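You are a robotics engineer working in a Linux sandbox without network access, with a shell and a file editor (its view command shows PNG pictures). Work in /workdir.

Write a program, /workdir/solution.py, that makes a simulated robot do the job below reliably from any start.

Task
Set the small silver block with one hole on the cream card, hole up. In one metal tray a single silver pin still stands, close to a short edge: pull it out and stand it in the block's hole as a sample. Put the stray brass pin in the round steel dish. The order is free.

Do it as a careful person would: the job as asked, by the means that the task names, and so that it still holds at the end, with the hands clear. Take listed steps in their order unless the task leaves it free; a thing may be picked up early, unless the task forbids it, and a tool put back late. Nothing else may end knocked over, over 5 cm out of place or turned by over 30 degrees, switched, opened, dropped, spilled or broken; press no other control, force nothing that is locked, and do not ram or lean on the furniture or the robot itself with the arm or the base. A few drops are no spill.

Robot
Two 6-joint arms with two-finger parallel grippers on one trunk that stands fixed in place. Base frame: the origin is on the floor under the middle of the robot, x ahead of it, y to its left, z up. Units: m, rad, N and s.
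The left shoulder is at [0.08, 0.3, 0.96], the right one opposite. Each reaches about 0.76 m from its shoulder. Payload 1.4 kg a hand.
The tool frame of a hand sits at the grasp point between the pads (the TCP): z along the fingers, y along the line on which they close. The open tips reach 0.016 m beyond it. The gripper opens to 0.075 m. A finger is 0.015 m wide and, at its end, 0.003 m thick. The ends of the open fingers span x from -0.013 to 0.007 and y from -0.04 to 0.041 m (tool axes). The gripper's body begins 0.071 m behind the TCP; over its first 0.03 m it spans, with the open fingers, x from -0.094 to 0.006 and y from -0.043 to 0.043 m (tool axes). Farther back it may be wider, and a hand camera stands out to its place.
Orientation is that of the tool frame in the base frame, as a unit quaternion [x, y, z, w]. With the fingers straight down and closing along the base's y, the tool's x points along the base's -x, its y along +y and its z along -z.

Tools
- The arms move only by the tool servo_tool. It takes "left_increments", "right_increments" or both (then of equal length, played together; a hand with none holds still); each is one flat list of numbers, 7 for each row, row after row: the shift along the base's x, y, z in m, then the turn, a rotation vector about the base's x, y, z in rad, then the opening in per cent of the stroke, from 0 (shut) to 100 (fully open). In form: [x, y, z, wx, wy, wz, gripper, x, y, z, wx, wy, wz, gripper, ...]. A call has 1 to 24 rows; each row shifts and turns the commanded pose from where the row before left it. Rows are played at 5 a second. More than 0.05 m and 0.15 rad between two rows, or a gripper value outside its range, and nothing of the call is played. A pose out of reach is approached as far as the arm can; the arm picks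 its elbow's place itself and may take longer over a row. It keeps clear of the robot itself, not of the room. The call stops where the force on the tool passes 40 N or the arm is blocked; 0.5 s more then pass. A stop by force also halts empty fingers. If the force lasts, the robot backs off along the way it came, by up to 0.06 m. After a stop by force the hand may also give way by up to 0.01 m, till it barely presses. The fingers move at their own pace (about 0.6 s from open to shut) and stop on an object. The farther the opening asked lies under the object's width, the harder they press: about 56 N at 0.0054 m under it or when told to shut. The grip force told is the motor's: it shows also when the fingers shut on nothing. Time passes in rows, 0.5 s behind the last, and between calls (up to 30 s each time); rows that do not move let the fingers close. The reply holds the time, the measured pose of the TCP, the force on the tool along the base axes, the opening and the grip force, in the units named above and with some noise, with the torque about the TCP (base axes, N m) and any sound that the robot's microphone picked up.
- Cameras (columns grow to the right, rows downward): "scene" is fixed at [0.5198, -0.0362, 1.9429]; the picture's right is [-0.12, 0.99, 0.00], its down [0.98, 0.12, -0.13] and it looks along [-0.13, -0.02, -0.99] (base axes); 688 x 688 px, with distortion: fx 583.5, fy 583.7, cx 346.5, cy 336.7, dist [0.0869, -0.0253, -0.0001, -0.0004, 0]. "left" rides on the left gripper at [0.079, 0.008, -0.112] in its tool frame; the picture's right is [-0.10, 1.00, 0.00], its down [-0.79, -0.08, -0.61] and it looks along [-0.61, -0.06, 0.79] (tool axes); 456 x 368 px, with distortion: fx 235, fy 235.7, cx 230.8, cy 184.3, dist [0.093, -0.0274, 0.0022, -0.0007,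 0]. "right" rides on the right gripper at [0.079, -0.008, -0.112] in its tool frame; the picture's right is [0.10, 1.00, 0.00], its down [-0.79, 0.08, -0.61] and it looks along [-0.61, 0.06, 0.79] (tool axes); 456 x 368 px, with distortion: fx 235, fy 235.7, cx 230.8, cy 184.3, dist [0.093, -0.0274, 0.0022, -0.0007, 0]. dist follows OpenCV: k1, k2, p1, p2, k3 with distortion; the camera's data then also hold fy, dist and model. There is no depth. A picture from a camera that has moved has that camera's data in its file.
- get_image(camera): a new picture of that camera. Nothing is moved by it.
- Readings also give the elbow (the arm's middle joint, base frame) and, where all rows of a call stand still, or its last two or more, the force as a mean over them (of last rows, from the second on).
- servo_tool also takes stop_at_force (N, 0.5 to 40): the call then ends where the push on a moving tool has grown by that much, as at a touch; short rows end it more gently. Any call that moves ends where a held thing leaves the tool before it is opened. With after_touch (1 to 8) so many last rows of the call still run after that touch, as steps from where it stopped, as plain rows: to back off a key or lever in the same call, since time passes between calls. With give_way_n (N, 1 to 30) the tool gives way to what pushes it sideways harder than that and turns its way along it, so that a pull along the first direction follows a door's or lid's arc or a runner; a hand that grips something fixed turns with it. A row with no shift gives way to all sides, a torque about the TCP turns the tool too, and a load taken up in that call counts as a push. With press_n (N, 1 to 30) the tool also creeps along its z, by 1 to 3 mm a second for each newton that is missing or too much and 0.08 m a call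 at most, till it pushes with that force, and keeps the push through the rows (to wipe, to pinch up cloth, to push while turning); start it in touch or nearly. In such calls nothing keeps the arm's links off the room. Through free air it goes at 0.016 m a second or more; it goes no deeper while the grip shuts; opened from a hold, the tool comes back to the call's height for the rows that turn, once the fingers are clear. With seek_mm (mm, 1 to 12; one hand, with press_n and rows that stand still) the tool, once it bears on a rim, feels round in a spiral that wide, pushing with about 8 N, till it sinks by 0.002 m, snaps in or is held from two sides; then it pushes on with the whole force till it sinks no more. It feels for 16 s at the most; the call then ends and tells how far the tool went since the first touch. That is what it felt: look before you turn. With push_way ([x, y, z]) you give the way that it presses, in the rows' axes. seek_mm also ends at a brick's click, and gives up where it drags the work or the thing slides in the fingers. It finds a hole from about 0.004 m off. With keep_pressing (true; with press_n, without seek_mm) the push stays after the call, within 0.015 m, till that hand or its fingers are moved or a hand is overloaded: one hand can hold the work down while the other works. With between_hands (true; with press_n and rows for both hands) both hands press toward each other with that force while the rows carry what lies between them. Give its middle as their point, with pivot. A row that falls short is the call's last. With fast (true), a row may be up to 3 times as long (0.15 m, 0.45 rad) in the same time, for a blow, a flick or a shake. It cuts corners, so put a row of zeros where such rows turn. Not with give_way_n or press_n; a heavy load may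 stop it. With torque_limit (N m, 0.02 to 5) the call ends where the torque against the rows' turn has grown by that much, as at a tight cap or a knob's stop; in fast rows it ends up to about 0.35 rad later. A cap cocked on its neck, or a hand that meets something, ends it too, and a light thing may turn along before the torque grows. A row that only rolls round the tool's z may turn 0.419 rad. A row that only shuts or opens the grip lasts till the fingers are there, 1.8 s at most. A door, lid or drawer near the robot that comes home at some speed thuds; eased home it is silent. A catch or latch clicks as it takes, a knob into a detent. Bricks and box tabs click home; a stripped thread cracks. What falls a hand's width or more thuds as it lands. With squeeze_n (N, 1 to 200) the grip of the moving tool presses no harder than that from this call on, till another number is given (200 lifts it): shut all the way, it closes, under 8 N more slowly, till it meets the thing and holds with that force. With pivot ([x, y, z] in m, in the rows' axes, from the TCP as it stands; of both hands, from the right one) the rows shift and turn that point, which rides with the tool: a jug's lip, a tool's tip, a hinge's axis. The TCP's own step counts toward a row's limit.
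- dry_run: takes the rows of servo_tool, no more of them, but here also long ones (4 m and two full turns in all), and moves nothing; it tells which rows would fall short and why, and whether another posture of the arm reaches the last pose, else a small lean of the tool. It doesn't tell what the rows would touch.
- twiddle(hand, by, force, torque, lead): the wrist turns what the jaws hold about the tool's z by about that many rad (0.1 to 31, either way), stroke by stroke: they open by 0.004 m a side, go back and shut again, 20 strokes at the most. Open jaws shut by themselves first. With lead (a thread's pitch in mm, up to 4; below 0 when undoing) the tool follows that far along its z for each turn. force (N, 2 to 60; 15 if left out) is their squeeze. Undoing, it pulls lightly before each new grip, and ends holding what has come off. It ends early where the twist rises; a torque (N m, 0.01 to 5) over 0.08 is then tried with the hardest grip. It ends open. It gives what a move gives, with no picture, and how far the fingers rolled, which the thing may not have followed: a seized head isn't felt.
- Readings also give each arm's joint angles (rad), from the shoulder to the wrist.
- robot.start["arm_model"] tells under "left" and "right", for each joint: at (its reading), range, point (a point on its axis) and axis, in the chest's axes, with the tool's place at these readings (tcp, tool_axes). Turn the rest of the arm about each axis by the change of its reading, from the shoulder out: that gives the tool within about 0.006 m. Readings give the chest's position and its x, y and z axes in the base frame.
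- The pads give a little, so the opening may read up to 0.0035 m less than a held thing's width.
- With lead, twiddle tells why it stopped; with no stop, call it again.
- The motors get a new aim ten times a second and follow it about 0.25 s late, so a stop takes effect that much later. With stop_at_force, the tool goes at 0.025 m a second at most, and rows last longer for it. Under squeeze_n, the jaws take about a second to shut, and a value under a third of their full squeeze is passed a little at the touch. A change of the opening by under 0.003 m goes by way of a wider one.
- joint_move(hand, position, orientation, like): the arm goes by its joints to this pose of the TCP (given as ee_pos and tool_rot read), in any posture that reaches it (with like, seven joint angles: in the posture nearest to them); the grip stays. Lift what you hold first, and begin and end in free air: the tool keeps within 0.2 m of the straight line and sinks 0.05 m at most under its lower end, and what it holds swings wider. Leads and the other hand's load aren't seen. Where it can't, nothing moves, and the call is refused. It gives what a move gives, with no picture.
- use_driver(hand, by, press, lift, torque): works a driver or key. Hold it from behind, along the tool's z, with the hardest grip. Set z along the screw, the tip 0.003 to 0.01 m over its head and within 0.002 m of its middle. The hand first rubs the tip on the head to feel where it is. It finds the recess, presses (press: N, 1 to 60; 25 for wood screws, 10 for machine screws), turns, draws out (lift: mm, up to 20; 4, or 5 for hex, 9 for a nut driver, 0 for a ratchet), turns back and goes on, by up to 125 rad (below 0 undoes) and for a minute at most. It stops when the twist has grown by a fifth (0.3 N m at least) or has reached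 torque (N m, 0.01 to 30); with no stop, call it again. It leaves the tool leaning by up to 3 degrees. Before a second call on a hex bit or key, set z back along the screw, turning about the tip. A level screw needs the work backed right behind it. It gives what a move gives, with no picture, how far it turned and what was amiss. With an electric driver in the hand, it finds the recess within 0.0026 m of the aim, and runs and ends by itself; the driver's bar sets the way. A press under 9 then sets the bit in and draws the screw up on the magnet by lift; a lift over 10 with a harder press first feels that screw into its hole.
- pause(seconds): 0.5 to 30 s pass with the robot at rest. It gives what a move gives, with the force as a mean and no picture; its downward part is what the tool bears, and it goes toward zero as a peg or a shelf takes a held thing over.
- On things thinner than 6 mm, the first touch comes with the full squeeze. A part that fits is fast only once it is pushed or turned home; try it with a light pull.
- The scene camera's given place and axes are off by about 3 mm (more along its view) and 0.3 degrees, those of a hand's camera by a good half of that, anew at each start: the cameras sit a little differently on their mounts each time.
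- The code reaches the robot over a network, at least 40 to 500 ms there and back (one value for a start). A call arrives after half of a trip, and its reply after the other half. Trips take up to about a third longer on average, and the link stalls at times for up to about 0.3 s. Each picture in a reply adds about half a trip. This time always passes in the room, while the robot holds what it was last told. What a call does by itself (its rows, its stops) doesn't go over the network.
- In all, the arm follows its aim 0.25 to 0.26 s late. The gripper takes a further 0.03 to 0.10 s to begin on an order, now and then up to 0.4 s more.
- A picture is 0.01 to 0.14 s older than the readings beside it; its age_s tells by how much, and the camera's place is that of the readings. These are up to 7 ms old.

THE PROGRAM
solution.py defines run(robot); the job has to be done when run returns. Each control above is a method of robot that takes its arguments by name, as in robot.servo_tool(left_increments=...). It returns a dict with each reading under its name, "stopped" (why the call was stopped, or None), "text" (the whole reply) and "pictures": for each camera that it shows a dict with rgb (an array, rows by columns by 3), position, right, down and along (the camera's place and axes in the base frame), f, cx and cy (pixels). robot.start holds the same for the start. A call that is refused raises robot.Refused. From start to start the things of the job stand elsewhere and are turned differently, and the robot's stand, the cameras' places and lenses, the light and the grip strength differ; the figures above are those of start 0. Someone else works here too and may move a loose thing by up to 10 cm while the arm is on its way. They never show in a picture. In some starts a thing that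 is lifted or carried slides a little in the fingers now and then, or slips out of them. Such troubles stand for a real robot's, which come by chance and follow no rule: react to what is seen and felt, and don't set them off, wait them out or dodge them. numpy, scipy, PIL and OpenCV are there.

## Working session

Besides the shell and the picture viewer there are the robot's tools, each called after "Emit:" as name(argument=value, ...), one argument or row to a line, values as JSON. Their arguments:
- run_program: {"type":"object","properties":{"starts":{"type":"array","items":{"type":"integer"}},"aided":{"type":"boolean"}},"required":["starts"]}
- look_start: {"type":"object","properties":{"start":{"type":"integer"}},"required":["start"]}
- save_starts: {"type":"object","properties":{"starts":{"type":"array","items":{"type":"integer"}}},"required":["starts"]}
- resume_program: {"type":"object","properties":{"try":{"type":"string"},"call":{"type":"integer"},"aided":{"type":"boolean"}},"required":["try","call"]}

Start 0 reads:
time: 0.0
left_ee_pos: [0.3068, 0.3005, 0.8854]
left_tool_rot: [0.004, 1.0, 0.003, 0.003]
left_wrist_force: [-0.7, 0.2, -0.6]
left_moment: [0.02, -0.02, -0.02]
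left_opening: 0.075
left_finger_force: 0.0
left_joint angles: [0.003, 0.138, 0.0, 2.063, 0.937, 1.578, -0.003]
left_elbow: [0.1162, 0.3, 1.2219]
right_ee_pos: [0.3067, -0.3022, 0.8844]
right_tool_rot: [0.0, 1.0, -0.003, 0.003]
right_wrist_force: [0.3, 0.1, -0.3]
right_moment: [-0.01, -0.02, 0.01]
right_opening: 0.075
right_finger_force: 0.0
right_joint angles: [-0.003, 0.138, 0.0, 2.065, 0.934, 1.576, -0.005]
right_elbow: [0.1159, -0.2998, 1.221]
chest position: [0.0001, 0.0001, 0.96]
chest axes: [[1.0, 0.0, 0.0], [0.0, 1.0, 0.0], [0.0, 0.0, 1.0]]
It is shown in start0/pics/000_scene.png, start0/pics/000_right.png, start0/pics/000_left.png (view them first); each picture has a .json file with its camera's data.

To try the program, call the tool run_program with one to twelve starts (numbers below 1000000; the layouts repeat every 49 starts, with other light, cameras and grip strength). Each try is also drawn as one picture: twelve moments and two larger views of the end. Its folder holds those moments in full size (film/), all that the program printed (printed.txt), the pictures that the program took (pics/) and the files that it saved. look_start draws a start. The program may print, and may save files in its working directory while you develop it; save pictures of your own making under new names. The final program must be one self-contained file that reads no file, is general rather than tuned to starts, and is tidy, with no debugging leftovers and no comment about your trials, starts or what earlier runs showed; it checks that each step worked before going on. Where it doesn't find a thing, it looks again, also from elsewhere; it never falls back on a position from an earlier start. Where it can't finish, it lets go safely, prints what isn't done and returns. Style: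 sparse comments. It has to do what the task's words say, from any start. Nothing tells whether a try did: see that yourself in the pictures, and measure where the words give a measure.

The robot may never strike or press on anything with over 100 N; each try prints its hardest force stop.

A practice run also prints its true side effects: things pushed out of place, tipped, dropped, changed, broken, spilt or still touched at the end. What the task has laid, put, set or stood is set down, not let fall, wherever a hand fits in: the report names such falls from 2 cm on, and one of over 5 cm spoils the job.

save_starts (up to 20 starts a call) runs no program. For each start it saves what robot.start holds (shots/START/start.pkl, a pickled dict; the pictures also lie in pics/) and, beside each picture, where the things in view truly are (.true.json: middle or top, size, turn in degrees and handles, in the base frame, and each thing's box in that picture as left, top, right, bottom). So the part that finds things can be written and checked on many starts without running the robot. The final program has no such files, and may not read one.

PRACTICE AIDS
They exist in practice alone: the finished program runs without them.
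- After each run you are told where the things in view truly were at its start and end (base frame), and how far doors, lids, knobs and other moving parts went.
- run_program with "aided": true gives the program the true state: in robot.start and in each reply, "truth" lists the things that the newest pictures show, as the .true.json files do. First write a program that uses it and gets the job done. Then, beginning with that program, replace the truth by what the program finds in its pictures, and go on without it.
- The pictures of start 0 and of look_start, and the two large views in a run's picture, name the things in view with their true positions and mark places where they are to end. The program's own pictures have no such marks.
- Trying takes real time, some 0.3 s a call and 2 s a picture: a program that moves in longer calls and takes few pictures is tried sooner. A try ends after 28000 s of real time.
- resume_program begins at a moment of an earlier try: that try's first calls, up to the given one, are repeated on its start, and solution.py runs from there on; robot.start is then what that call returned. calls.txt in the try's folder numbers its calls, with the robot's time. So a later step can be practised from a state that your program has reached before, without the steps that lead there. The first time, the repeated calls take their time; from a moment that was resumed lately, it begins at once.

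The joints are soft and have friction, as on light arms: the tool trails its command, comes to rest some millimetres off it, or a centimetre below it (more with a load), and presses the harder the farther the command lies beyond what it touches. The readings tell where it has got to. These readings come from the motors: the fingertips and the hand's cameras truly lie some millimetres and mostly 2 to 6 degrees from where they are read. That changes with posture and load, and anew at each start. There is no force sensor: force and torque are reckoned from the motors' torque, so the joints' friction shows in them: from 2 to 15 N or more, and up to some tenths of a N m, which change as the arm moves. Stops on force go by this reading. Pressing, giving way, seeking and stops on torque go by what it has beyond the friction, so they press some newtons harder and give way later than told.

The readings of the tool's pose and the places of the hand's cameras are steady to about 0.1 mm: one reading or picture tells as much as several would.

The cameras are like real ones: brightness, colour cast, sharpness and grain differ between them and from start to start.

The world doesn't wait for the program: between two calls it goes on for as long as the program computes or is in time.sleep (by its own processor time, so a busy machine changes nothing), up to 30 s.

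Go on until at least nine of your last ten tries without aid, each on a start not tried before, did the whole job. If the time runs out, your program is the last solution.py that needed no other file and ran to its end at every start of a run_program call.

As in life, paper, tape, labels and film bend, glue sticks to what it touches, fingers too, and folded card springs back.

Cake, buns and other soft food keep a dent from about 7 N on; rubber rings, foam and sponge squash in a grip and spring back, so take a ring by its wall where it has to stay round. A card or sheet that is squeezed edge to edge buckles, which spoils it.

```bash
cd /workdir; ls -laR . | head -50; cat start0/pics/*.json; nproc; free -g; python3 -c "import cv2, numpy, scipy; print(cv2.__version__, numpy.__version__, scipy.__version__)"
```

```text
.:
total 16
drwxr-xr-x  4 agent agent 4096 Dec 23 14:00 .
drwxr-xr-x 22 root  root  4096 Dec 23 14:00 ..
drwxr-xr-x  2 agent agent 4096 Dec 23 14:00 pics
drwxr-xr-x  3 agent agent 4096 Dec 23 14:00 start0

./pics:
total 8
drwxr-xr-x 2 agent agent 4096 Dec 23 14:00 .
drwxr-xr-x 4 agent agent 4096 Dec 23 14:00 ..

./start0:
total 12
drwxr-xr-x 3 agent agent 4096 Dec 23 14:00 .
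drwxr-xr-x 4 agent agent 4096 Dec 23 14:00 ..
drwxr-xr-x 2 agent agent 4096 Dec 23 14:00 pics

./start0/pics:
total 992
drwxr-xr-x 2 agent agent   4096 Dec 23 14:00 .
drwxr-xr-x 3 agent agent   4096 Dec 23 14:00 ..
-rw-r--r-- 1 agent agent    276 Jan  1  1970 000_left.json
-rw-r--r-- 1 agent agent 190857 Jan  1  1970 000_left.png
-rw-r--r-- 1 agent agent    277 Jan  1  1970 000_right.json
-rw-r--r-- 1 agent agent 173456 Jan  1  1970 000_right.png
-rw-r--r-- 1 agent agent    277 Jan  1  1970 000_scene.json
-rw-r--r-- 1 agent agent 625908 Jan  1  1970 000_scene.png
{"position": [0.228, 0.3082, 0.9974], "right": [0.1063, 0.9943, 0.0087], "down": [0.7838, -0.0891, 0.6146], "along": [0.6119, -0.0585, -0.7888], "f": 235.0, "cx": 230.8, "cy": 184.3, "fy": 235.7, "dist": [0.093, -0.0274, 0.0022, -0.0007, 0], "model": "radial", "age_s": 0.106}{"position": [0.2277, -0.3089, 0.9967], "right": [-0.0968, 0.9953, -0.0046], "down": [0.7839, 0.079, 0.6158], "along": [0.6133, 0.0561, -0.7878], "f": 235.0, "cx": 230.8, "cy": 184.3, "fy": 235.7, "dist": [0.093, -0.0274, 0.0022, -0.0007, 0], "model": "radial", "age_s": 0.113}{"position": [0.5198, -0.0362, 1.9429], "right": [-0.1231, 0.9924, 0.0], "down": [0.9835, 0.122, -0.1337], "along": [-0.1327, -0.0165, -0.991], "f": 583.5, "cx": 346.5, "cy": 336.7, "fy": 583.7, "dist": [0.0869, -0.0253, -0.0001, -0.0004, 0], "model": "radial", "age_s": 0.097}2
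               total        used        free      shared  buff/cache   available
Mem:               3           0           3           0           0           3
Swap:              0           0           0
4.12.0 2.3.5 1.16.1
```

View /workdir/start0/pics/000_scene.png

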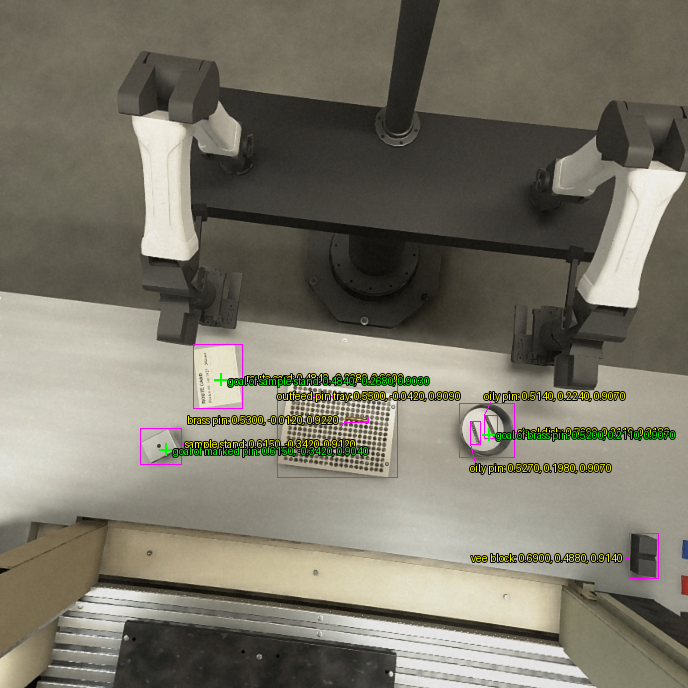

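View /workdir/start0/pics/000_right.png

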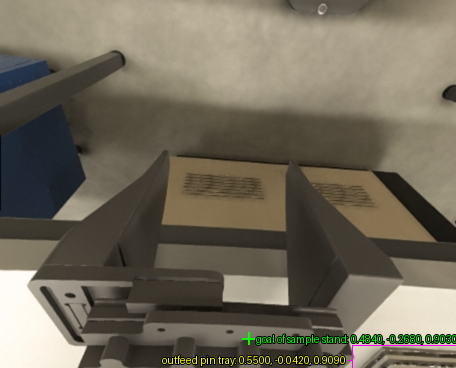

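View /workdir/start0/pics/000_left.png

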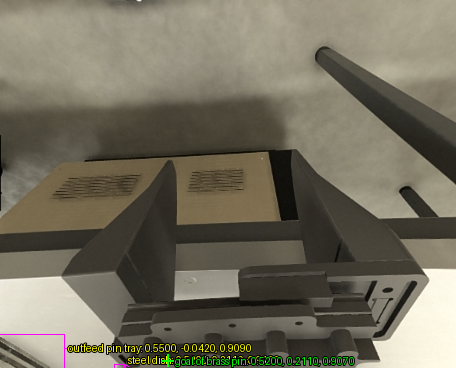

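Emit:
save_starts(
  starts=[0,1,2,3,4,5,6,7,8,9,10,11,12,13,14,15,16,17,18,19],
)

```text
shots/0: start.pkl, pics/000_scene.true.json, pics/000_right.true.json, pics/000_left.true.json
shots/1: start.pkl, pics/000_scene.true.json, pics/000_right.true.json, pics/000_left.true.json
shots/2: start.pkl, pics/000_scene.true.json, pics/000_right.true.json, pics/000_left.true.json
shots/3: start.pkl, pics/000_scene.true.json, pics/000_right.true.json, pics/000_left.true.json
shots/4: start.pkl, pics/000_scene.true.json, pics/000_right.true.json, pics/000_left.true.json
shots/5: start.pkl, pics/000_scene.true.json, pics/000_right.true.json, pics/000_left.true.json
shots/6: start.pkl, pics/000_scene.true.json, pics/000_right.true.json, pics/000_left.true.json
shots/7: start.pkl, pics/000_scene.true.json, pics/000_right.true.json, pics/000_left.true.json
shots/8: start.pkl, pics/000_scene.true.json, pics/000_right.true.json, pics/000_left.true.json
shots/9: start.pkl, pics/000_scene.true.json, pics/000_right.true.json, pics/000_left.true.json
shots/10: start.pkl, pics/000_scene.true.json, pics/000_right.true.json, pics/000_left.true.json
shots/11: start.pkl, pics/000_scene.true.json, pics/000_right.true.json, pics/000_left.true.json
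shots/12: start.pkl, pics/000_scene.true.json, pics/000_right.true.json, pics/000_left.true.json
shots/13: start.pkl, pics/000_scene.true.json, pics/000_right.true.json, pics/000_left.true.json
shots/14: start.pkl, pics/000_scene.true.json, pics/000_right.true.json, pics/000_left.true.json
shots/15: start.pkl, pics/000_scene.true.json, pics/000_right.true.json, pics/000_left.true.json
shots/16: start.pkl, pics/000_scene.true.json, pics/000_right.true.json, pics/000_left.true.json
shots/17: start.pkl, pics/000_scene.true.json, pics/000_right.true.json, pics/000_left.true.json
shots/18: start.pkl, pics/000_scene.true.json, pics/000_right.true.json, pics/000_left.true.json
shots/19: start.pkl, pics/000_scene.true.json, pics/000_right.true.json, pics/000_left.true.json
```

```bash
cd /workdir; ls shots/0 shots/0/pics; cat shots/0/pics/000_scene.true.json; echo; cat shots/1/pics/000_scene.true.json; echo; python3 -c "
import pickle
d=pickle.load(open('shots/0/start.pkl','rb'))
for k,v in d.items():
    if k=='pictures':
        for c,p in v.items(): print(c,{a:(b if a!='rgb' else b.shape) for a,b in p.items()})
    else: print(k,':',v)
"
```

```text
shots/0:
pics
start.pkl

shots/0/pics:
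000_left.json
000_left.png
000_left.true.json
000_right.json
000_right.png
000_right.true.json
000_scene.json
000_scene.png
000_scene.true.json
{"time_s": 0.0, "things": [{"name": "sample stand", "centre": [0.615, -0.342, 0.912], "size": [0.05, 0.04, 0.024], "yaw": -55.0, "tilt": 0, "foot_top_z": [0.9, 0.924], "box": [140, 428, 181, 464]}, {"name": "route card", "centre": [0.484, -0.268, 0.9], "size": [0.105, 0.074, 0.0], "yaw": -165.0, "tilt": 0, "foot_top_z": [0.9, 0.9], "box": [193, 344, 242, 408]}, {"name": "sample stand hole", "top": [0.615, -0.342, 0.904], "size": [0.007, 0.007], "yaw": -55.0}, {"name": "brass pin", "centre": [0.53, -0.012, 0.922], "size": [0.006, 0.006, 0.04], "yaw": 0.0, "tilt": 90, "foot_top_z": [0.919, 0.925], "box": [345, 417, 368, 422]}, {"name": "steel dish", "centre": [0.52, 0.211, 0.918], "size": [0.09, 0.088, 0.035], "yaw": 27.0, "tilt": 0, "foot_top_z": [0.9, 0.935], "box": [459, 403, 514, 457]}, {"name": "oily pin", "centre": [0.514, 0.224, 0.907], "size": [0.006, 0.006, 0.04], "yaw": 119.0, "tilt": 90, "foot_top_z": [0.904, 0.91], "box": [484, 415, 497, 438]}, {"name": "oily pin", "centre": [0.527, 0.198, 0.907], "size": [0.006, 0.006, 0.04], "yaw": 114.0, "tilt": 90, "foot_top_z": [0.904, 0.91], "box": [470, 421, 480, 444]}, {"name": "outfeed pin tray", "centre": [0.55, -0.042, 0.909], "size": [0.192, 0.142, 0.019], "yaw": -90.0, "tilt": 0, "foot_top_z": [0.9, 0.919], "box": [277, 381, 397, 477]}, {"name": "vee block", "centre": [0.69, 0.488, 0.914], "size": [0.028, 0.06, 0.029], "yaw": -90.0, "tilt": 0, "foot_top_z": [0.9, 0.929], "box": [629, 533, 658, 578]}]}
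{"time_s": 0.0, "things": [{"name": "sample stand", "centre": [0.508, -0.438, 0.912], "size": [0.05, 0.04, 0.024], "yaw": 154.0, "tilt": 0, "foot_top_z": [0.9, 0.924], "box": [410, 139, 448, 180]}, {"name": "route card", "centre": [0.685, -0.305, 0.9], "size": [0.105, 0.074, 0.0], "yaw": -148.0, "tilt": 0, "foot_top_z": [0.9, 0.9], "box": [269, 161, 333, 208]}, {"name": "marked pin", "centre": [0.565, -0.135, 0.923], "size": [0.006, 0.006, 0.04], "yaw": -131.0, "tilt": 0, "foot_top_z": [0.903, 0.943], "box": [316, 297, 320, 303]}, {"name": "sample stand hole", "top": [0.508, -0.438, 0.904], "size": [0.007, 0.007], "yaw": 154.0}, {"name": "brass pin", "centre": [0.58, -0.031, 0.922], "size": [0.006, 0.006, 0.04], "yaw": 0.0, "tilt": 90, "foot_top_z": [0.919, 0.925], "box": [274, 342, 288, 364]}, {"name": "steel dish", "centre": [0.679, 0.177, 0.918], "size": [0.09, 0.088, 0.035], "yaw": 4.0, "tilt": 0, "foot_top_z": [0.9, 0.935], "box": [136, 412, 195, 469]}, {"name": "oily pin", "centre": [0.678, 0.191, 0.907], "size": [0.006, 0.006, 0.04], "yaw": 97.0, "tilt": 90, "foot_top_z": [0.904, 0.91], "box": [153, 442, 178, 454]}, {"name": "oily pin", "centre": [0.68, 0.162, 0.907], "size": [0.006, 0.006, 0.04], "yaw": 91.0, "tilt": 90, "foot_top_z": [0.904, 0.91], "box": [161, 424, 185, 438]}]}
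stopped : None
text : time: 0.0
left_ee_pos: [0.3068, 0.3005, 0.8854]
left_tool_rot: [0.004, 1.0, 0.003, 0.003]
left_wrist_force: [-0.7, 0.2, -0.6]
left_moment: [0.02, -0.02, -0.02]
left_opening: 0.075
left_finger_force: 0.0
left_joint angles: [0.003, 0.138, 0.0, 2.063, 0.937, 1.578, -0.003]
left_elbow: [0.1162, 0.3, 1.2219]
right_ee_pos: [0.3067, -0.3022, 0.8844]
right_tool_rot: [0.0, 1.0, -0.003, 0.003]
right_wrist_force: [0.3, 0.1, -0.3]
right_moment: [-0.01, -0.02, 0.01]
right_opening: 0.075
right_finger_force: 0.0
right_joint angles: [-0.003, 0.138, 0.0, 2.065, 0.934, 1.576, -0.005]
right_elbow: [0.1159, -0.2998, 1.221]
chest position: [0.0001, 0.0001, 0.96]
chest axes: [[1.0, 0.0, 0.0], [0.0, 1.0, 0.0], [0.0, 0.0, 1.0]]
time : 0.0
left_ee_pos : [0.3068, 0.3005, 0.8854]
left_tool_rot : [0.004, 1.0, 0.003, 0.003]
left_wrist_force : [-0.7, 0.2, -0.6]
left_moment : [0.02, -0.02, -0.02]
left_opening : 0.075
left_finger_force : 0.0
left_joint angles : [0.003, 0.138, 0.0, 2.063, 0.937, 1.578, -0.003]
left_elbow : [0.1162, 0.3, 1.2219]
right_ee_pos : [0.3067, -0.3022, 0.8844]
right_tool_rot : [0.0, 1.0, -0.003, 0.003]
right_wrist_force : [0.3, 0.1, -0.3]
right_moment : [-0.01, -0.02, 0.01]
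right_opening : 0.075
right_finger_force : 0.0
right_joint angles : [-0.003, 0.138, 0.0, 2.065, 0.934, 1.576, -0.005]
right_elbow : [0.1159, -0.2998, 1.221]
chest position : [0.0001, 0.0001, 0.96]
chest axes : [[1.0, 0.0, 0.0], [0.0, 1.0, 0.0], [0.0, 0.0, 1.0]]
scene {'position': array([ 0.5198, -0.0362,  1.9429]), 'right': array([-0.1231,  0.9924,  0.    ]), 'down': array([ 0.9835,  0.122 , -0.1337]), 'along': array([-0.1327, -0.0165, -0.991 ]), 'f': 583.5, 'cx': 346.5, 'cy': 336.7, 'fy': 583.7, 'dist': array([ 0.0869, -0.0253, -0.0001, -0.0004,  0.    ]), 'model': 'radial', 'age_s': 0.097, 'rgb': (688, 688, 3)}
right {'position': array([ 0.2277, -0.3089,  0.9967]), 'right': array([-0.0968,  0.9953, -0.0046]), 'down': array([0.7839, 0.079 , 0.6158]), 'along': array([ 0.6133,  0.0561, -0.7878]), 'f': 235.0, 'cx': 230.8, 'cy': 184.3, 'fy': 235.7, 'dist': array([ 0.093 , -0.0274,  0.0022, -0.0007,  0.    ]), 'model': 'radial', 'age_s': 0.113, 'rgb': (368, 456, 3)}
left {'position': array([0.228 , 0.3082, 0.9974]), 'right': array([0.1063, 0.9943, 0.0087]), 'down': array([ 0.7838, -0.0891,  0.6146]), 'along': array([ 0.6119, -0.0585, -0.7888]), 'f': 235.0, 'cx': 230.8, 'cy': 184.3, 'fy': 235.7, 'dist': array([ 0.093 , -0.0274,  0.0022, -0.0007,  0.    ]), 'model': 'radial', 'age_s': 0.106, 'rgb': (368, 456, 3)}
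arm_model : {'left': {'at': [0.00384, 0.13736, 0.0, 2.06246, 0.93724, 1.5776, -0.00419], 'range': [[-2.58309, 3.01942], [-1.53589, 2.05949], [0.0, 0.0], [0.03491, 3.05433], [-1.53589, 1.53589], [0.03491, 3.10669], [-2.05949, 2.05949]], 'point': [[0.06, 0.3, -0.0409], [0.08, 0.2999, 0.0], [0.08, 0.2999, 0.0], [0.1162, 0.2998, 0.2615], [0.3496, 0.2988, 0.1659], [0.3894, 0.2987, 0.092], [0.3501, 0.2991, 0.0566]], 'axis': [[0.0, 0.0, -1.0], [0.0039, 1.0, 0.0], [0.0, 0.0, 0.0], [0.0039, 1.0, 0.0], [0.0039, 1.0, 0.0], [1.0, -0.0039, 0.0045], [-0.0046, -0.0068, 1.0]], 'slides': [False, False, False, False, False, False, False], 'tcp': [0.3067, 0.3004, -0.0746], 'tool_axes': [[-1.0, 0.0081, -0.0045], [0.0081, 0.9999, 0.0069], [0.0046, 0.0068, -1.0]]}, 'right': {'at': [-0.00436, 0.13823, 0.0, 2.06525, 0.93305, 1.57638, -0.00454], 'range': [[-2.58309, 3.01942], [-1.53589, 2.05949], [0.0, 0.0], [0.03491, 3.05433], [-1.53589, 1.53589], [0.03491, 3.10669], [-2.05949, 2.05949]], 'point': [[0.06, -0.3, -0.0409], [0.08, -0.3001, 0.0], [0.08, -0.3001, 0.0], [0.1164, -0.3002, 0.2615], [0.3494, -0.3012, 0.165], [0.3893, -0.3014, 0.0912], [0.35, -0.3015, 0.0557]], 'axis': [[0.0, 0.0, 1.0], [0.0043, 1.0, 0.0], [0.0, 0.0, 0.0], [0.0043, 1.0, 0.0], [0.0043, 1.0, 0.0], [-1.0, 0.0043, -0.0051], [0.0051, -0.0056, -1.0]], 'slides': [False, False, False, False, False, False, False], 'tcp': [0.3066, -0.3022, -0.0755], 'tool_axes': [[-1.0, -0.0001, -0.0051], [-0.0001, 1.0, -0.0056], [0.0051, -0.0056, -1.0]]}}
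```

View /workdir/shots/0/pics/000_scene.png

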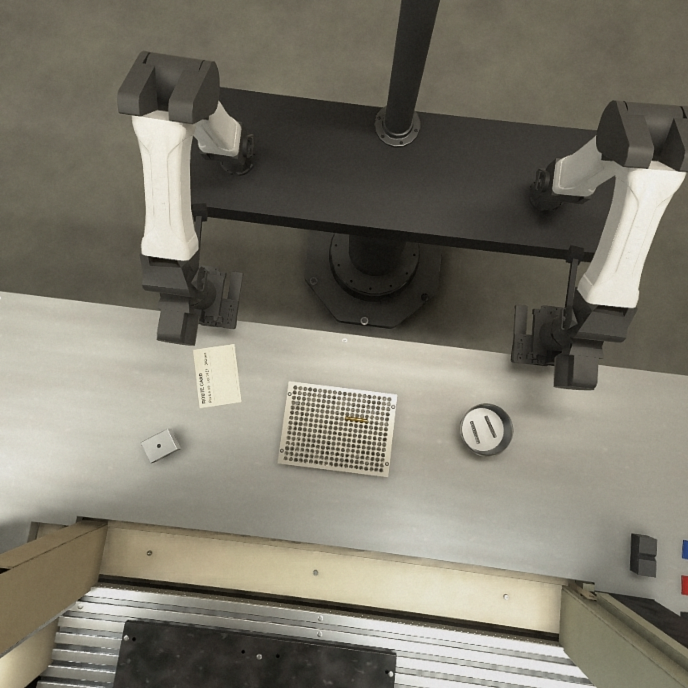

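```bash
cd /workdir; mkdir -p tmp; cat > tmp/mont.py <<'E'
import cv2, numpy as np, sys
def mont(ims, cols, out):
    h=max(i.shape[0] for i in ims); w=max(i.shape[1] for i in ims)
    rows=(len(ims)+cols-1)//cols
    M=np.zeros((rows*h,cols*w,3),np.uint8)
    for k,i in enumerate(ims):
        M[(k//cols)*h:(k//cols)*h+i.shape[0],(k%cols)*w:(k%cols)*w+i.shape[1]]=i
    cv2.imwrite(out,M)
E
python3 -c "
import sys; sys.path.insert(0,'tmp')
from mont import *
for a in (0,1):
    ims=[]
    for s in range(1+a*9,10+a*9):
        i=cv2.imread(f'shots/{s}/pics/000_scene.png'); print(s,i.shape)
        cv2.putText(i,str(s),(10,30),0,1,(0,0,255),2); ims.append(i)
    mont(ims,3,f'tmp/m{a}.png')
"
python3 -c "
import json
for s in range(20):
    t=json.load(open(f'shots/{s}/pics/000_scene.true.json'))
    c=json.load(open(f'shots/{s}/pics/000_scene.json'))
    print(s,c['position'],c['along'],c['f'])
    for x in t['things']:
        if x['name'] not in('sample stand hole',): print('    ',x['name'],x.get('centre'),x['size'],x['yaw'],x.get('tilt'))
"
```

```text
1 (688, 688, 3)
2 (688, 688, 3)
3 (688, 688, 3)
4 (688, 688, 3)
5 (688, 688, 3)
6 (688, 688, 3)
7 (688, 688, 3)
8 (688, 688, 3)
9 (688, 688, 3)
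10 (688, 688, 3)
11 (688, 688, 3)
12 (688, 688, 3)
13 (688, 688, 3)
14 (688, 688, 3)
15 (688, 688, 3)
16 (688, 688, 3)
17 (688, 688, 3)
18 (688, 688, 3)
0 [0.5198, -0.0362, 1.9429] [-0.1327, -0.0165, -0.991] 583.5
     sample stand [0.615, -0.342, 0.912] [0.05, 0.04, 0.024] -55.0 0
     route card [0.484, -0.268, 0.9] [0.105, 0.074, 0.0] -165.0 0
     brass pin [0.53, -0.012, 0.922] [0.006, 0.006, 0.04] 0.0 90
     steel dish [0.52, 0.211, 0.918] [0.09, 0.088, 0.035] 27.0 0
     oily pin [0.514, 0.224, 0.907] [0.006, 0.006, 0.04] 119.0 90
     oily pin [0.527, 0.198, 0.907] [0.006, 0.006, 0.04] 114.0 90
     outfeed pin tray [0.55, -0.042, 0.909] [0.192, 0.142, 0.019] -90.0 0
     vee block [0.69, 0.488, 0.914] [0.028, 0.06, 0.029] -90.0 0
1 [0.4501, 0.0044, 2.0581] [0.0473, -0.0937, -0.9945] 690.6
     sample stand [0.508, -0.438, 0.912] [0.05, 0.04, 0.024] 154.0 0
     route card [0.685, -0.305, 0.9] [0.105, 0.074, 0.0] -148.0 0
     marked pin [0.565, -0.135, 0.923] [0.006, 0.006, 0.04] -131.0 0
     brass pin [0.58, -0.031, 0.922] [0.006, 0.006, 0.04] 0.0 90
     steel dish [0.679, 0.177, 0.918] [0.09, 0.088, 0.035] 4.0 0
     oily pin [0.678, 0.191, 0.907] [0.006, 0.006, 0.04] 97.0 90
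     oily pin [0.68, 0.162, 0.907] [0.006, 0.006, 0.04] 91.0 90
2 [0.31, -0.1314, 1.9115] [0.1443, 0.0717, -0.9869] 667.1
     sample stand [0.506, -0.316, 0.912] [0.05, 0.04, 0.024] 72.0 0
     route card [0.617, -0.192, 0.9] [0.105, 0.074, 0.0] -79.0 0
     marked pin [0.473, -0.004, 0.923] [0.006, 0.006, 0.04] -131.0 0
     brass pin [0.488, 0.1, 0.922] [0.006, 0.006, 0.04] 0.0 90
     steel dish [0.468, 0.252, 0.918] [0.09, 0.088, 0.035] -119.0 0
     oily pin [0.455, 0.259, 0.907] [0.006, 0.006, 0.04] -32.0 90
     oily pin [0.48, 0.245, 0.907] [0.006, 0.006, 0.04] -26.0 90
     outfeed pin tray [0.508, 0.07, 0.909] [0.192, 0.142, 0.019] -90.0 0
3 [0.3924, 0.2323, 1.923] [0.0353, -0.235, -0.9714] 613.8
     sample stand [0.498, -0.278, 0.912] [0.05, 0.04, 0.024] -169.0 0
     route card [0.661, -0.197, 0.9] [0.105, 0.074, 0.0] 145.0 0
     marked pin [0.554, -0.004, 0.923] [0.006, 0.006, 0.04] -131.0 0
     brass pin [0.569, 0.1, 0.922] [0.006, 0.006, 0.04] 0.0 90
     steel dish [0.544, 0.309, 0.918] [0.09, 0.088, 0.035] -44.0 0
     oily pin [0.533, 0.298, 0.907] [0.006, 0.006, 0.04] 43.0 90
     oily pin [0.554, 0.319, 0.907] [0.006, 0.006, 0.04] 49.0 90
     outfeed pin tray [0.589, 0.07, 0.909] [0.192, 0.142, 0.019] -90.0 0
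4 [0.4075, -0.2373, 1.8525] [-0.0809, 0.2965, -0.9516] 737.0
     sample stand [0.406, -0.155, 0.912] [0.05, 0.04, 0.024] 154.0 0
     route card [0.552, -0.17, 0.9] [0.105, 0.074, 0.0] -89.0 0
     marked pin [0.554, -0.004, 0.923] [0.006, 0.006, 0.04] -131.0 0
     brass pin [0.569, 0.1, 0.922] [0.006, 0.006, 0.04] 0.0 90
     steel dish [0.446, 0.202, 0.918] [0.09, 0.088, 0.035] -179.0 0
     oily pin [0.446, 0.217, 0.907] [0.006, 0.006, 0.04] -92.0 90
     oily pin [0.446, 0.188, 0.907] [0.006, 0.006, 0.04] -86.0 90
     outfeed pin tray [0.589, 0.07, 0.909] [0.192, 0.142, 0.019] -90.0 0
5 [0.5729, 0.0967, 2.0523] [-0.1012, -0.1597, -0.982] 651.3
     sample stand [0.512, -0.411, 0.912] [0.05, 0.04, 0.024] 118.0 0
     route card [0.707, -0.266, 0.9] [0.105, 0.074, 0.0] -54.0 0
     brass pin [0.58, 0.023, 0.922] [0.006, 0.006, 0.04] 0.0 90
     steel dish [0.616, 0.254, 0.918] [0.09, 0.088, 0.035] 154.0 0
     oily pin [0.61, 0.241, 0.907] [0.006, 0.006, 0.04] -113.0 90
     oily pin [0.623, 0.268, 0.907] [0.006, 0.006, 0.04] -119.0 90
     outfeed pin tray [0.6, -0.007, 0.909] [0.192, 0.142, 0.019] -90.0 0
6 [0.5715, -0.2525, 1.9305] [-0.1205, 0.2268, -0.9665] 615.0
     sample stand [0.486, -0.245, 0.912] [0.05, 0.04, 0.024] 30.0 0
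     route card [0.679, -0.275, 0.9] [0.105, 0.074, 0.0] -148.0 0
     marked pin [0.515, -0.127, 0.923] [0.006, 0.006, 0.04] -131.0 0
     brass pin [0.53, -0.023, 0.922] [0.006, 0.006, 0.04] 0.0 90
     steel dish [0.637, 0.207, 0.918] [0.09, 0.088, 0.035] -28.0 0
     oily pin [0.63, 0.194, 0.907] [0.006, 0.006, 0.04] 59.0 90
     oily pin [0.644, 0.219, 0.907] [0.006, 0.006, 0.04] 65.0 90
     outfeed pin tray [0.55, -0.053, 0.909] [0.192, 0.142, 0.019] -90.0 0
     vee block [0.69, 0.477, 0.914] [0.028, 0.06, 0.029] -90.0 0
7 [0.5771, 0.3053, 1.8519] [-0.2367, -0.285, -0.9288] 694.8
     sample stand [0.507, -0.226, 0.912] [0.05, 0.04, 0.024] 172.0 0
     route card [0.426, -0.112, 0.9] [0.105, 0.074, 0.0] 124.0 0
     marked pin [0.476, -0.004, 0.923] [0.006, 0.006, 0.04] -131.0 0
     brass pin [0.491, 0.1, 0.922] [0.006, 0.006, 0.04] 0.0 90
     steel dish [0.518, 0.313, 0.918] [0.09, 0.088, 0.035] 131.0 0
     oily pin [0.507, 0.304, 0.907] [0.006, 0.006, 0.04] -136.0 90
     oily pin [0.529, 0.323, 0.907] [0.006, 0.006, 0.04] -142.0 90
     outfeed pin tray [0.511, 0.07, 0.909] [0.192, 0.142, 0.019] -90.0 0
8 [0.3539, -0.3807, 2.0256] [0.1563, 0.3266, -0.9322] 644.6
     sample stand [0.523, -0.423, 0.912] [0.05, 0.04, 0.024] 20.0 0
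     route card [0.671, -0.229, 0.9] [0.105, 0.074, 0.0] 125.0 0
     marked pin [0.565, -0.081, 0.923] [0.006, 0.006, 0.04] -131.0 0
     brass pin [0.58, 0.023, 0.922] [0.006, 0.006, 0.04] 0.0 90
     steel dish [0.665, 0.271, 0.918] [0.09, 0.088, 0.035] -79.0 0
     oily pin [0.65, 0.268, 0.907] [0.006, 0.006, 0.04] 8.0 90
     oily pin [0.679, 0.274, 0.907] [0.006, 0.006, 0.04] 14.0 90
     outfeed pin tray [0.6, -0.007, 0.909] [0.192, 0.142, 0.019] -90.0 0
9 [0.1781, -0.1498, 1.9054] [0.3675, 0.0975, -0.9249] 600.4
     sample stand [0.608, -0.38, 0.912] [0.05, 0.04, 0.024] -47.0 0
     route card [0.611, -0.227, 0.9] [0.105, 0.074, 0.0] -158.0 0
     marked pin [0.515, -0.105, 0.923] [0.006, 0.006, 0.04] -131.0 0
     brass pin [0.53, -0.001, 0.922] [0.006, 0.006, 0.04] 0.0 90
     steel dish [0.561, 0.153, 0.918] [0.09, 0.088, 0.035] 69.0 0
     oily pin [0.548, 0.158, 0.907] [0.006, 0.006, 0.04] 161.0 90
     oily pin [0.575, 0.147, 0.907] [0.006, 0.006, 0.04] 156.0 90
     outfeed pin tray [0.55, -0.031, 0.909] [0.192, 0.142, 0.019] -90.0 0
     vee block [0.69, 0.499, 0.914] [0.028, 0.06, 0.029] -90.0 0
10 [0.5374, -0.2363, 1.911] [-0.1715, 0.2203, -0.9602] 576.6
     sample stand [0.456, -0.219, 0.912] [0.05, 0.04, 0.024] -151.0 0
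     route card [0.653, -0.226, 0.9] [0.105, 0.074, 0.0] 37.0 0
     brass pin [0.56, 0.0, 0.922] [0.006, 0.006, 0.04] 0.0 90
     steel dish [0.459, 0.218, 0.918] [0.09, 0.088, 0.035] 89.0 0
     oily pin [0.445, 0.218, 0.907] [0.006, 0.006, 0.04] -178.0 90
     oily pin [0.474, 0.218, 0.907] [0.006, 0.006, 0.04] 176.0 90
     outfeed pin tray [0.58, -0.03, 0.909] [0.192, 0.142, 0.019] -90.0 0
11 [0.6251, 0.2549, 1.9013] [-0.1228, -0.3219, -0.9388] 740.1
     sample stand [0.527, -0.307, 0.912] [0.05, 0.04, 0.024] 113.0 0
     route card [0.651, -0.266, 0.9] [0.105, 0.074, 0.0] -138.0 0
     marked pin [0.565, -0.094, 0.923] [0.006, 0.006, 0.04] -131.0 0
     brass pin [0.58, 0.01, 0.922] [0.006, 0.006, 0.04] 0.0 90
     steel dish [0.678, 0.191, 0.918] [0.09, 0.088, 0.035] -43.0 0
     oily pin [0.668, 0.18, 0.907] [0.006, 0.006, 0.04] 44.0 90
     oily pin [0.688, 0.201, 0.907] [0.006, 0.006, 0.04] 50.0 90
     outfeed pin tray [0.6, -0.02, 0.909] [0.192, 0.142, 0.019] -90.0 0
12 [0.4172, 0.0733, 1.9356] [0.0222, -0.048, -0.9986] 661.9
     sample stand [0.493, -0.249, 0.912] [0.05, 0.04, 0.024] 180.0 0
     route card [0.655, -0.163, 0.9] [0.105, 0.074, 0.0] 104.0 0
     marked pin [0.515, 0.022, 0.923] [0.006, 0.006, 0.04] -131.0 0
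     brass pin [0.53, 0.126, 0.922] [0.006, 0.006, 0.04] 0.0 90
     steel dish [0.591, 0.291, 0.918] [0.09, 0.088, 0.035] -60.0 0
     oily pin [0.578, 0.284, 0.907] [0.006, 0.006, 0.04] 27.0 90
     oily pin [0.603, 0.298, 0.907] [0.006, 0.006, 0.04] 33.0 90
     outfeed pin tray [0.55, 0.096, 0.909] [0.192, 0.142, 0.019] -90.0 0
13 [0.5791, -0.0455, 1.9033] [-0.136, 0.1299, -0.9822] 608.3
     sample stand [0.53, -0.149, 0.912] [0.05, 0.04, 0.024] 30.0 0
     route card [0.436, -0.159, 0.9] [0.105, 0.074, 0.0] 2.0 0
     brass pin [0.53, 0.039, 0.922] [0.006, 0.006, 0.04] 0.0 90
     steel dish [0.659, 0.254, 0.918] [0.09, 0.088, 0.035] -163.0 0
     oily pin [0.655, 0.268, 0.907] [0.006, 0.006, 0.04] -76.0 90
     oily pin [0.663, 0.241, 0.907] [0.006, 0.006, 0.04] -70.0 90
     outfeed pin tray [0.55, 0.009, 0.909] [0.192, 0.142, 0.019] -90.0 0
14 [0.4604, -0.1146, 1.9541] [-0.0389, 0.1217, -0.9918] 639.7
     sample stand [0.417, -0.235, 0.912] [0.05, 0.04, 0.024] -42.0 0
     route card [0.683, -0.21, 0.9] [0.105, 0.074, 0.0] 59.0 0
     brass pin [0.53, 0.043, 0.922] [0.006, 0.006, 0.04] 0.0 90
     steel dish [0.614, 0.266, 0.918] [0.09, 0.088, 0.035] -175.0 0
     oily pin [0.613, 0.281, 0.907] [0.006, 0.006, 0.04] -88.0 90
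     oily pin [0.615, 0.252, 0.907] [0.006, 0.006, 0.04] -82.0 90
     outfeed pin tray [0.55, 0.013, 0.909] [0.192, 0.142, 0.019] -90.0 0
15 [0.3335, -0.2688, 1.9622] [0.0755, 0.4085, -0.9096] 845.4
     sample stand [0.368, -0.099, 0.912] [0.05, 0.04, 0.024] 46.0 0
     route card [0.627, -0.058, 0.9] [0.105, 0.074, 0.0] -55.0 0
     marked pin [0.494, 0.046, 0.923] [0.006, 0.006, 0.04] -131.0 0
     brass pin [0.509, 0.15, 0.922] [0.006, 0.006, 0.04] 0.0 90
     steel dish [0.547, 0.319, 0.918] [0.09, 0.088, 0.035] 153.0 0
     oily pin [0.541, 0.306, 0.907] [0.006, 0.006, 0.04] -114.0 90
     oily pin [0.554, 0.332, 0.907] [0.006, 0.006, 0.04] -120.0 90
     outfeed pin tray [0.529, 0.12, 0.909] [0.192, 0.142, 0.019] -90.0 0
16 [0.7323, 0.1041, 2.0271] [-0.2513, -0.0993, -0.9628] 577.2
     sample stand [0.6, -0.364, 0.912] [0.05, 0.04, 0.024] -106.0 0
     route card [0.573, -0.133, 0.9] [0.105, 0.074, 0.0] -177.0 0
     brass pin [0.634, 0.05, 0.922] [0.006, 0.006, 0.04] 0.0 90
     steel dish [0.613, 0.329, 0.918] [0.09, 0.088, 0.035] 112.0 0
     oily pin [0.6, 0.324, 0.907] [0.006, 0.006, 0.04] -155.0 90
     oily pin [0.627, 0.335, 0.907] [0.006, 0.006, 0.04] -161.0 90
     outfeed pin tray [0.654, 0.02, 0.909] [0.192, 0.142, 0.019] -90.0 0
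17 [0.091, -0.0945, 1.9942] [0.3831, 0.0118, -0.9236] 761.5
     sample stand [0.418, -0.292, 0.912] [0.05, 0.04, 0.024] 70.0 0
     route card [0.531, -0.397, 0.9] [0.105, 0.074, 0.0] 27.0 0
     marked pin [0.515, -0.192, 0.923] [0.006, 0.006, 0.04] -131.0 0
     brass pin [0.53, -0.088, 0.922] [0.006, 0.006, 0.04] 0.0 90
     steel dish [0.672, 0.119, 0.918] [0.09, 0.088, 0.035] 91.0 0
     oily pin [0.658, 0.119, 0.907] [0.006, 0.006, 0.04] -176.0 90
     vee block [0.69, 0.412, 0.914] [0.028, 0.06, 0.029] -90.0 0
     oily pin [0.687, 0.119, 0.907] [0.006, 0.006, 0.04] 178.0 90
     aluminium tag [0.675, 0.512, 0.901] [0.06, 0.03, 0.003] -93.0 0
18 [0.4069, 0.2857, 1.8721] [0.0208, -0.3307, -0.9435] 646.5
     sample stand [0.514, -0.275, 0.912] [0.05, 0.04, 0.024] 75.0 0
     route card [0.497, -0.1, 0.9] [0.105, 0.074, 0.0] 141.0 0
     marked pin [0.515, -0.004, 0.923] [0.006, 0.006, 0.04] -131.0 0
     brass pin [0.53, 0.1, 0.922] [0.006, 0.006, 0.04] 0.0 90
     steel dish [0.539, 0.276, 0.918] [0.09, 0.088, 0.035] 53.0 0
     oily pin [0.528, 0.284, 0.907] [0.006, 0.006, 0.04] 146.0 90
     oily pin [0.551, 0.267, 0.907] [0.006, 0.006, 0.04] 140.0 90
     outfeed pin tray [0.55, 0.07, 0.909] [0.192, 0.142, 0.019] -90.0 0
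19 [0.2822, -0.4347, 2.0257] [0.1468, 0.3114, -0.9389] 727.5
     sample stand [0.441, -0.498, 0.912] [0.05, 0.04, 0.024] -19.0 0
     route card [0.644, -0.285, 0.9] [0.105, 0.074, 0.0] 84.0 0
     marked pin [0.515, -0.182, 0.923] [0.006, 0.006, 0.04] -131.0 0
     brass pin [0.53, -0.078, 0.922] [0.006, 0.006, 0.04] 0.0 90
     steel dish [0.528, 0.157, 0.918] [0.09, 0.088, 0.035] -80.0 0
     oily pin [0.513, 0.154, 0.907] [0.006, 0.006, 0.04] 7.0 90
     oily pin [0.542, 0.16, 0.907] [0.006, 0.006, 0.04] 13.0 90
     vee block [0.69, 0.422, 0.914] [0.028, 0.06, 0.029] -90.0 0
     aluminium tag [0.675, 0.522, 0.901] [0.06, 0.03, 0.003] -93.0 0
```

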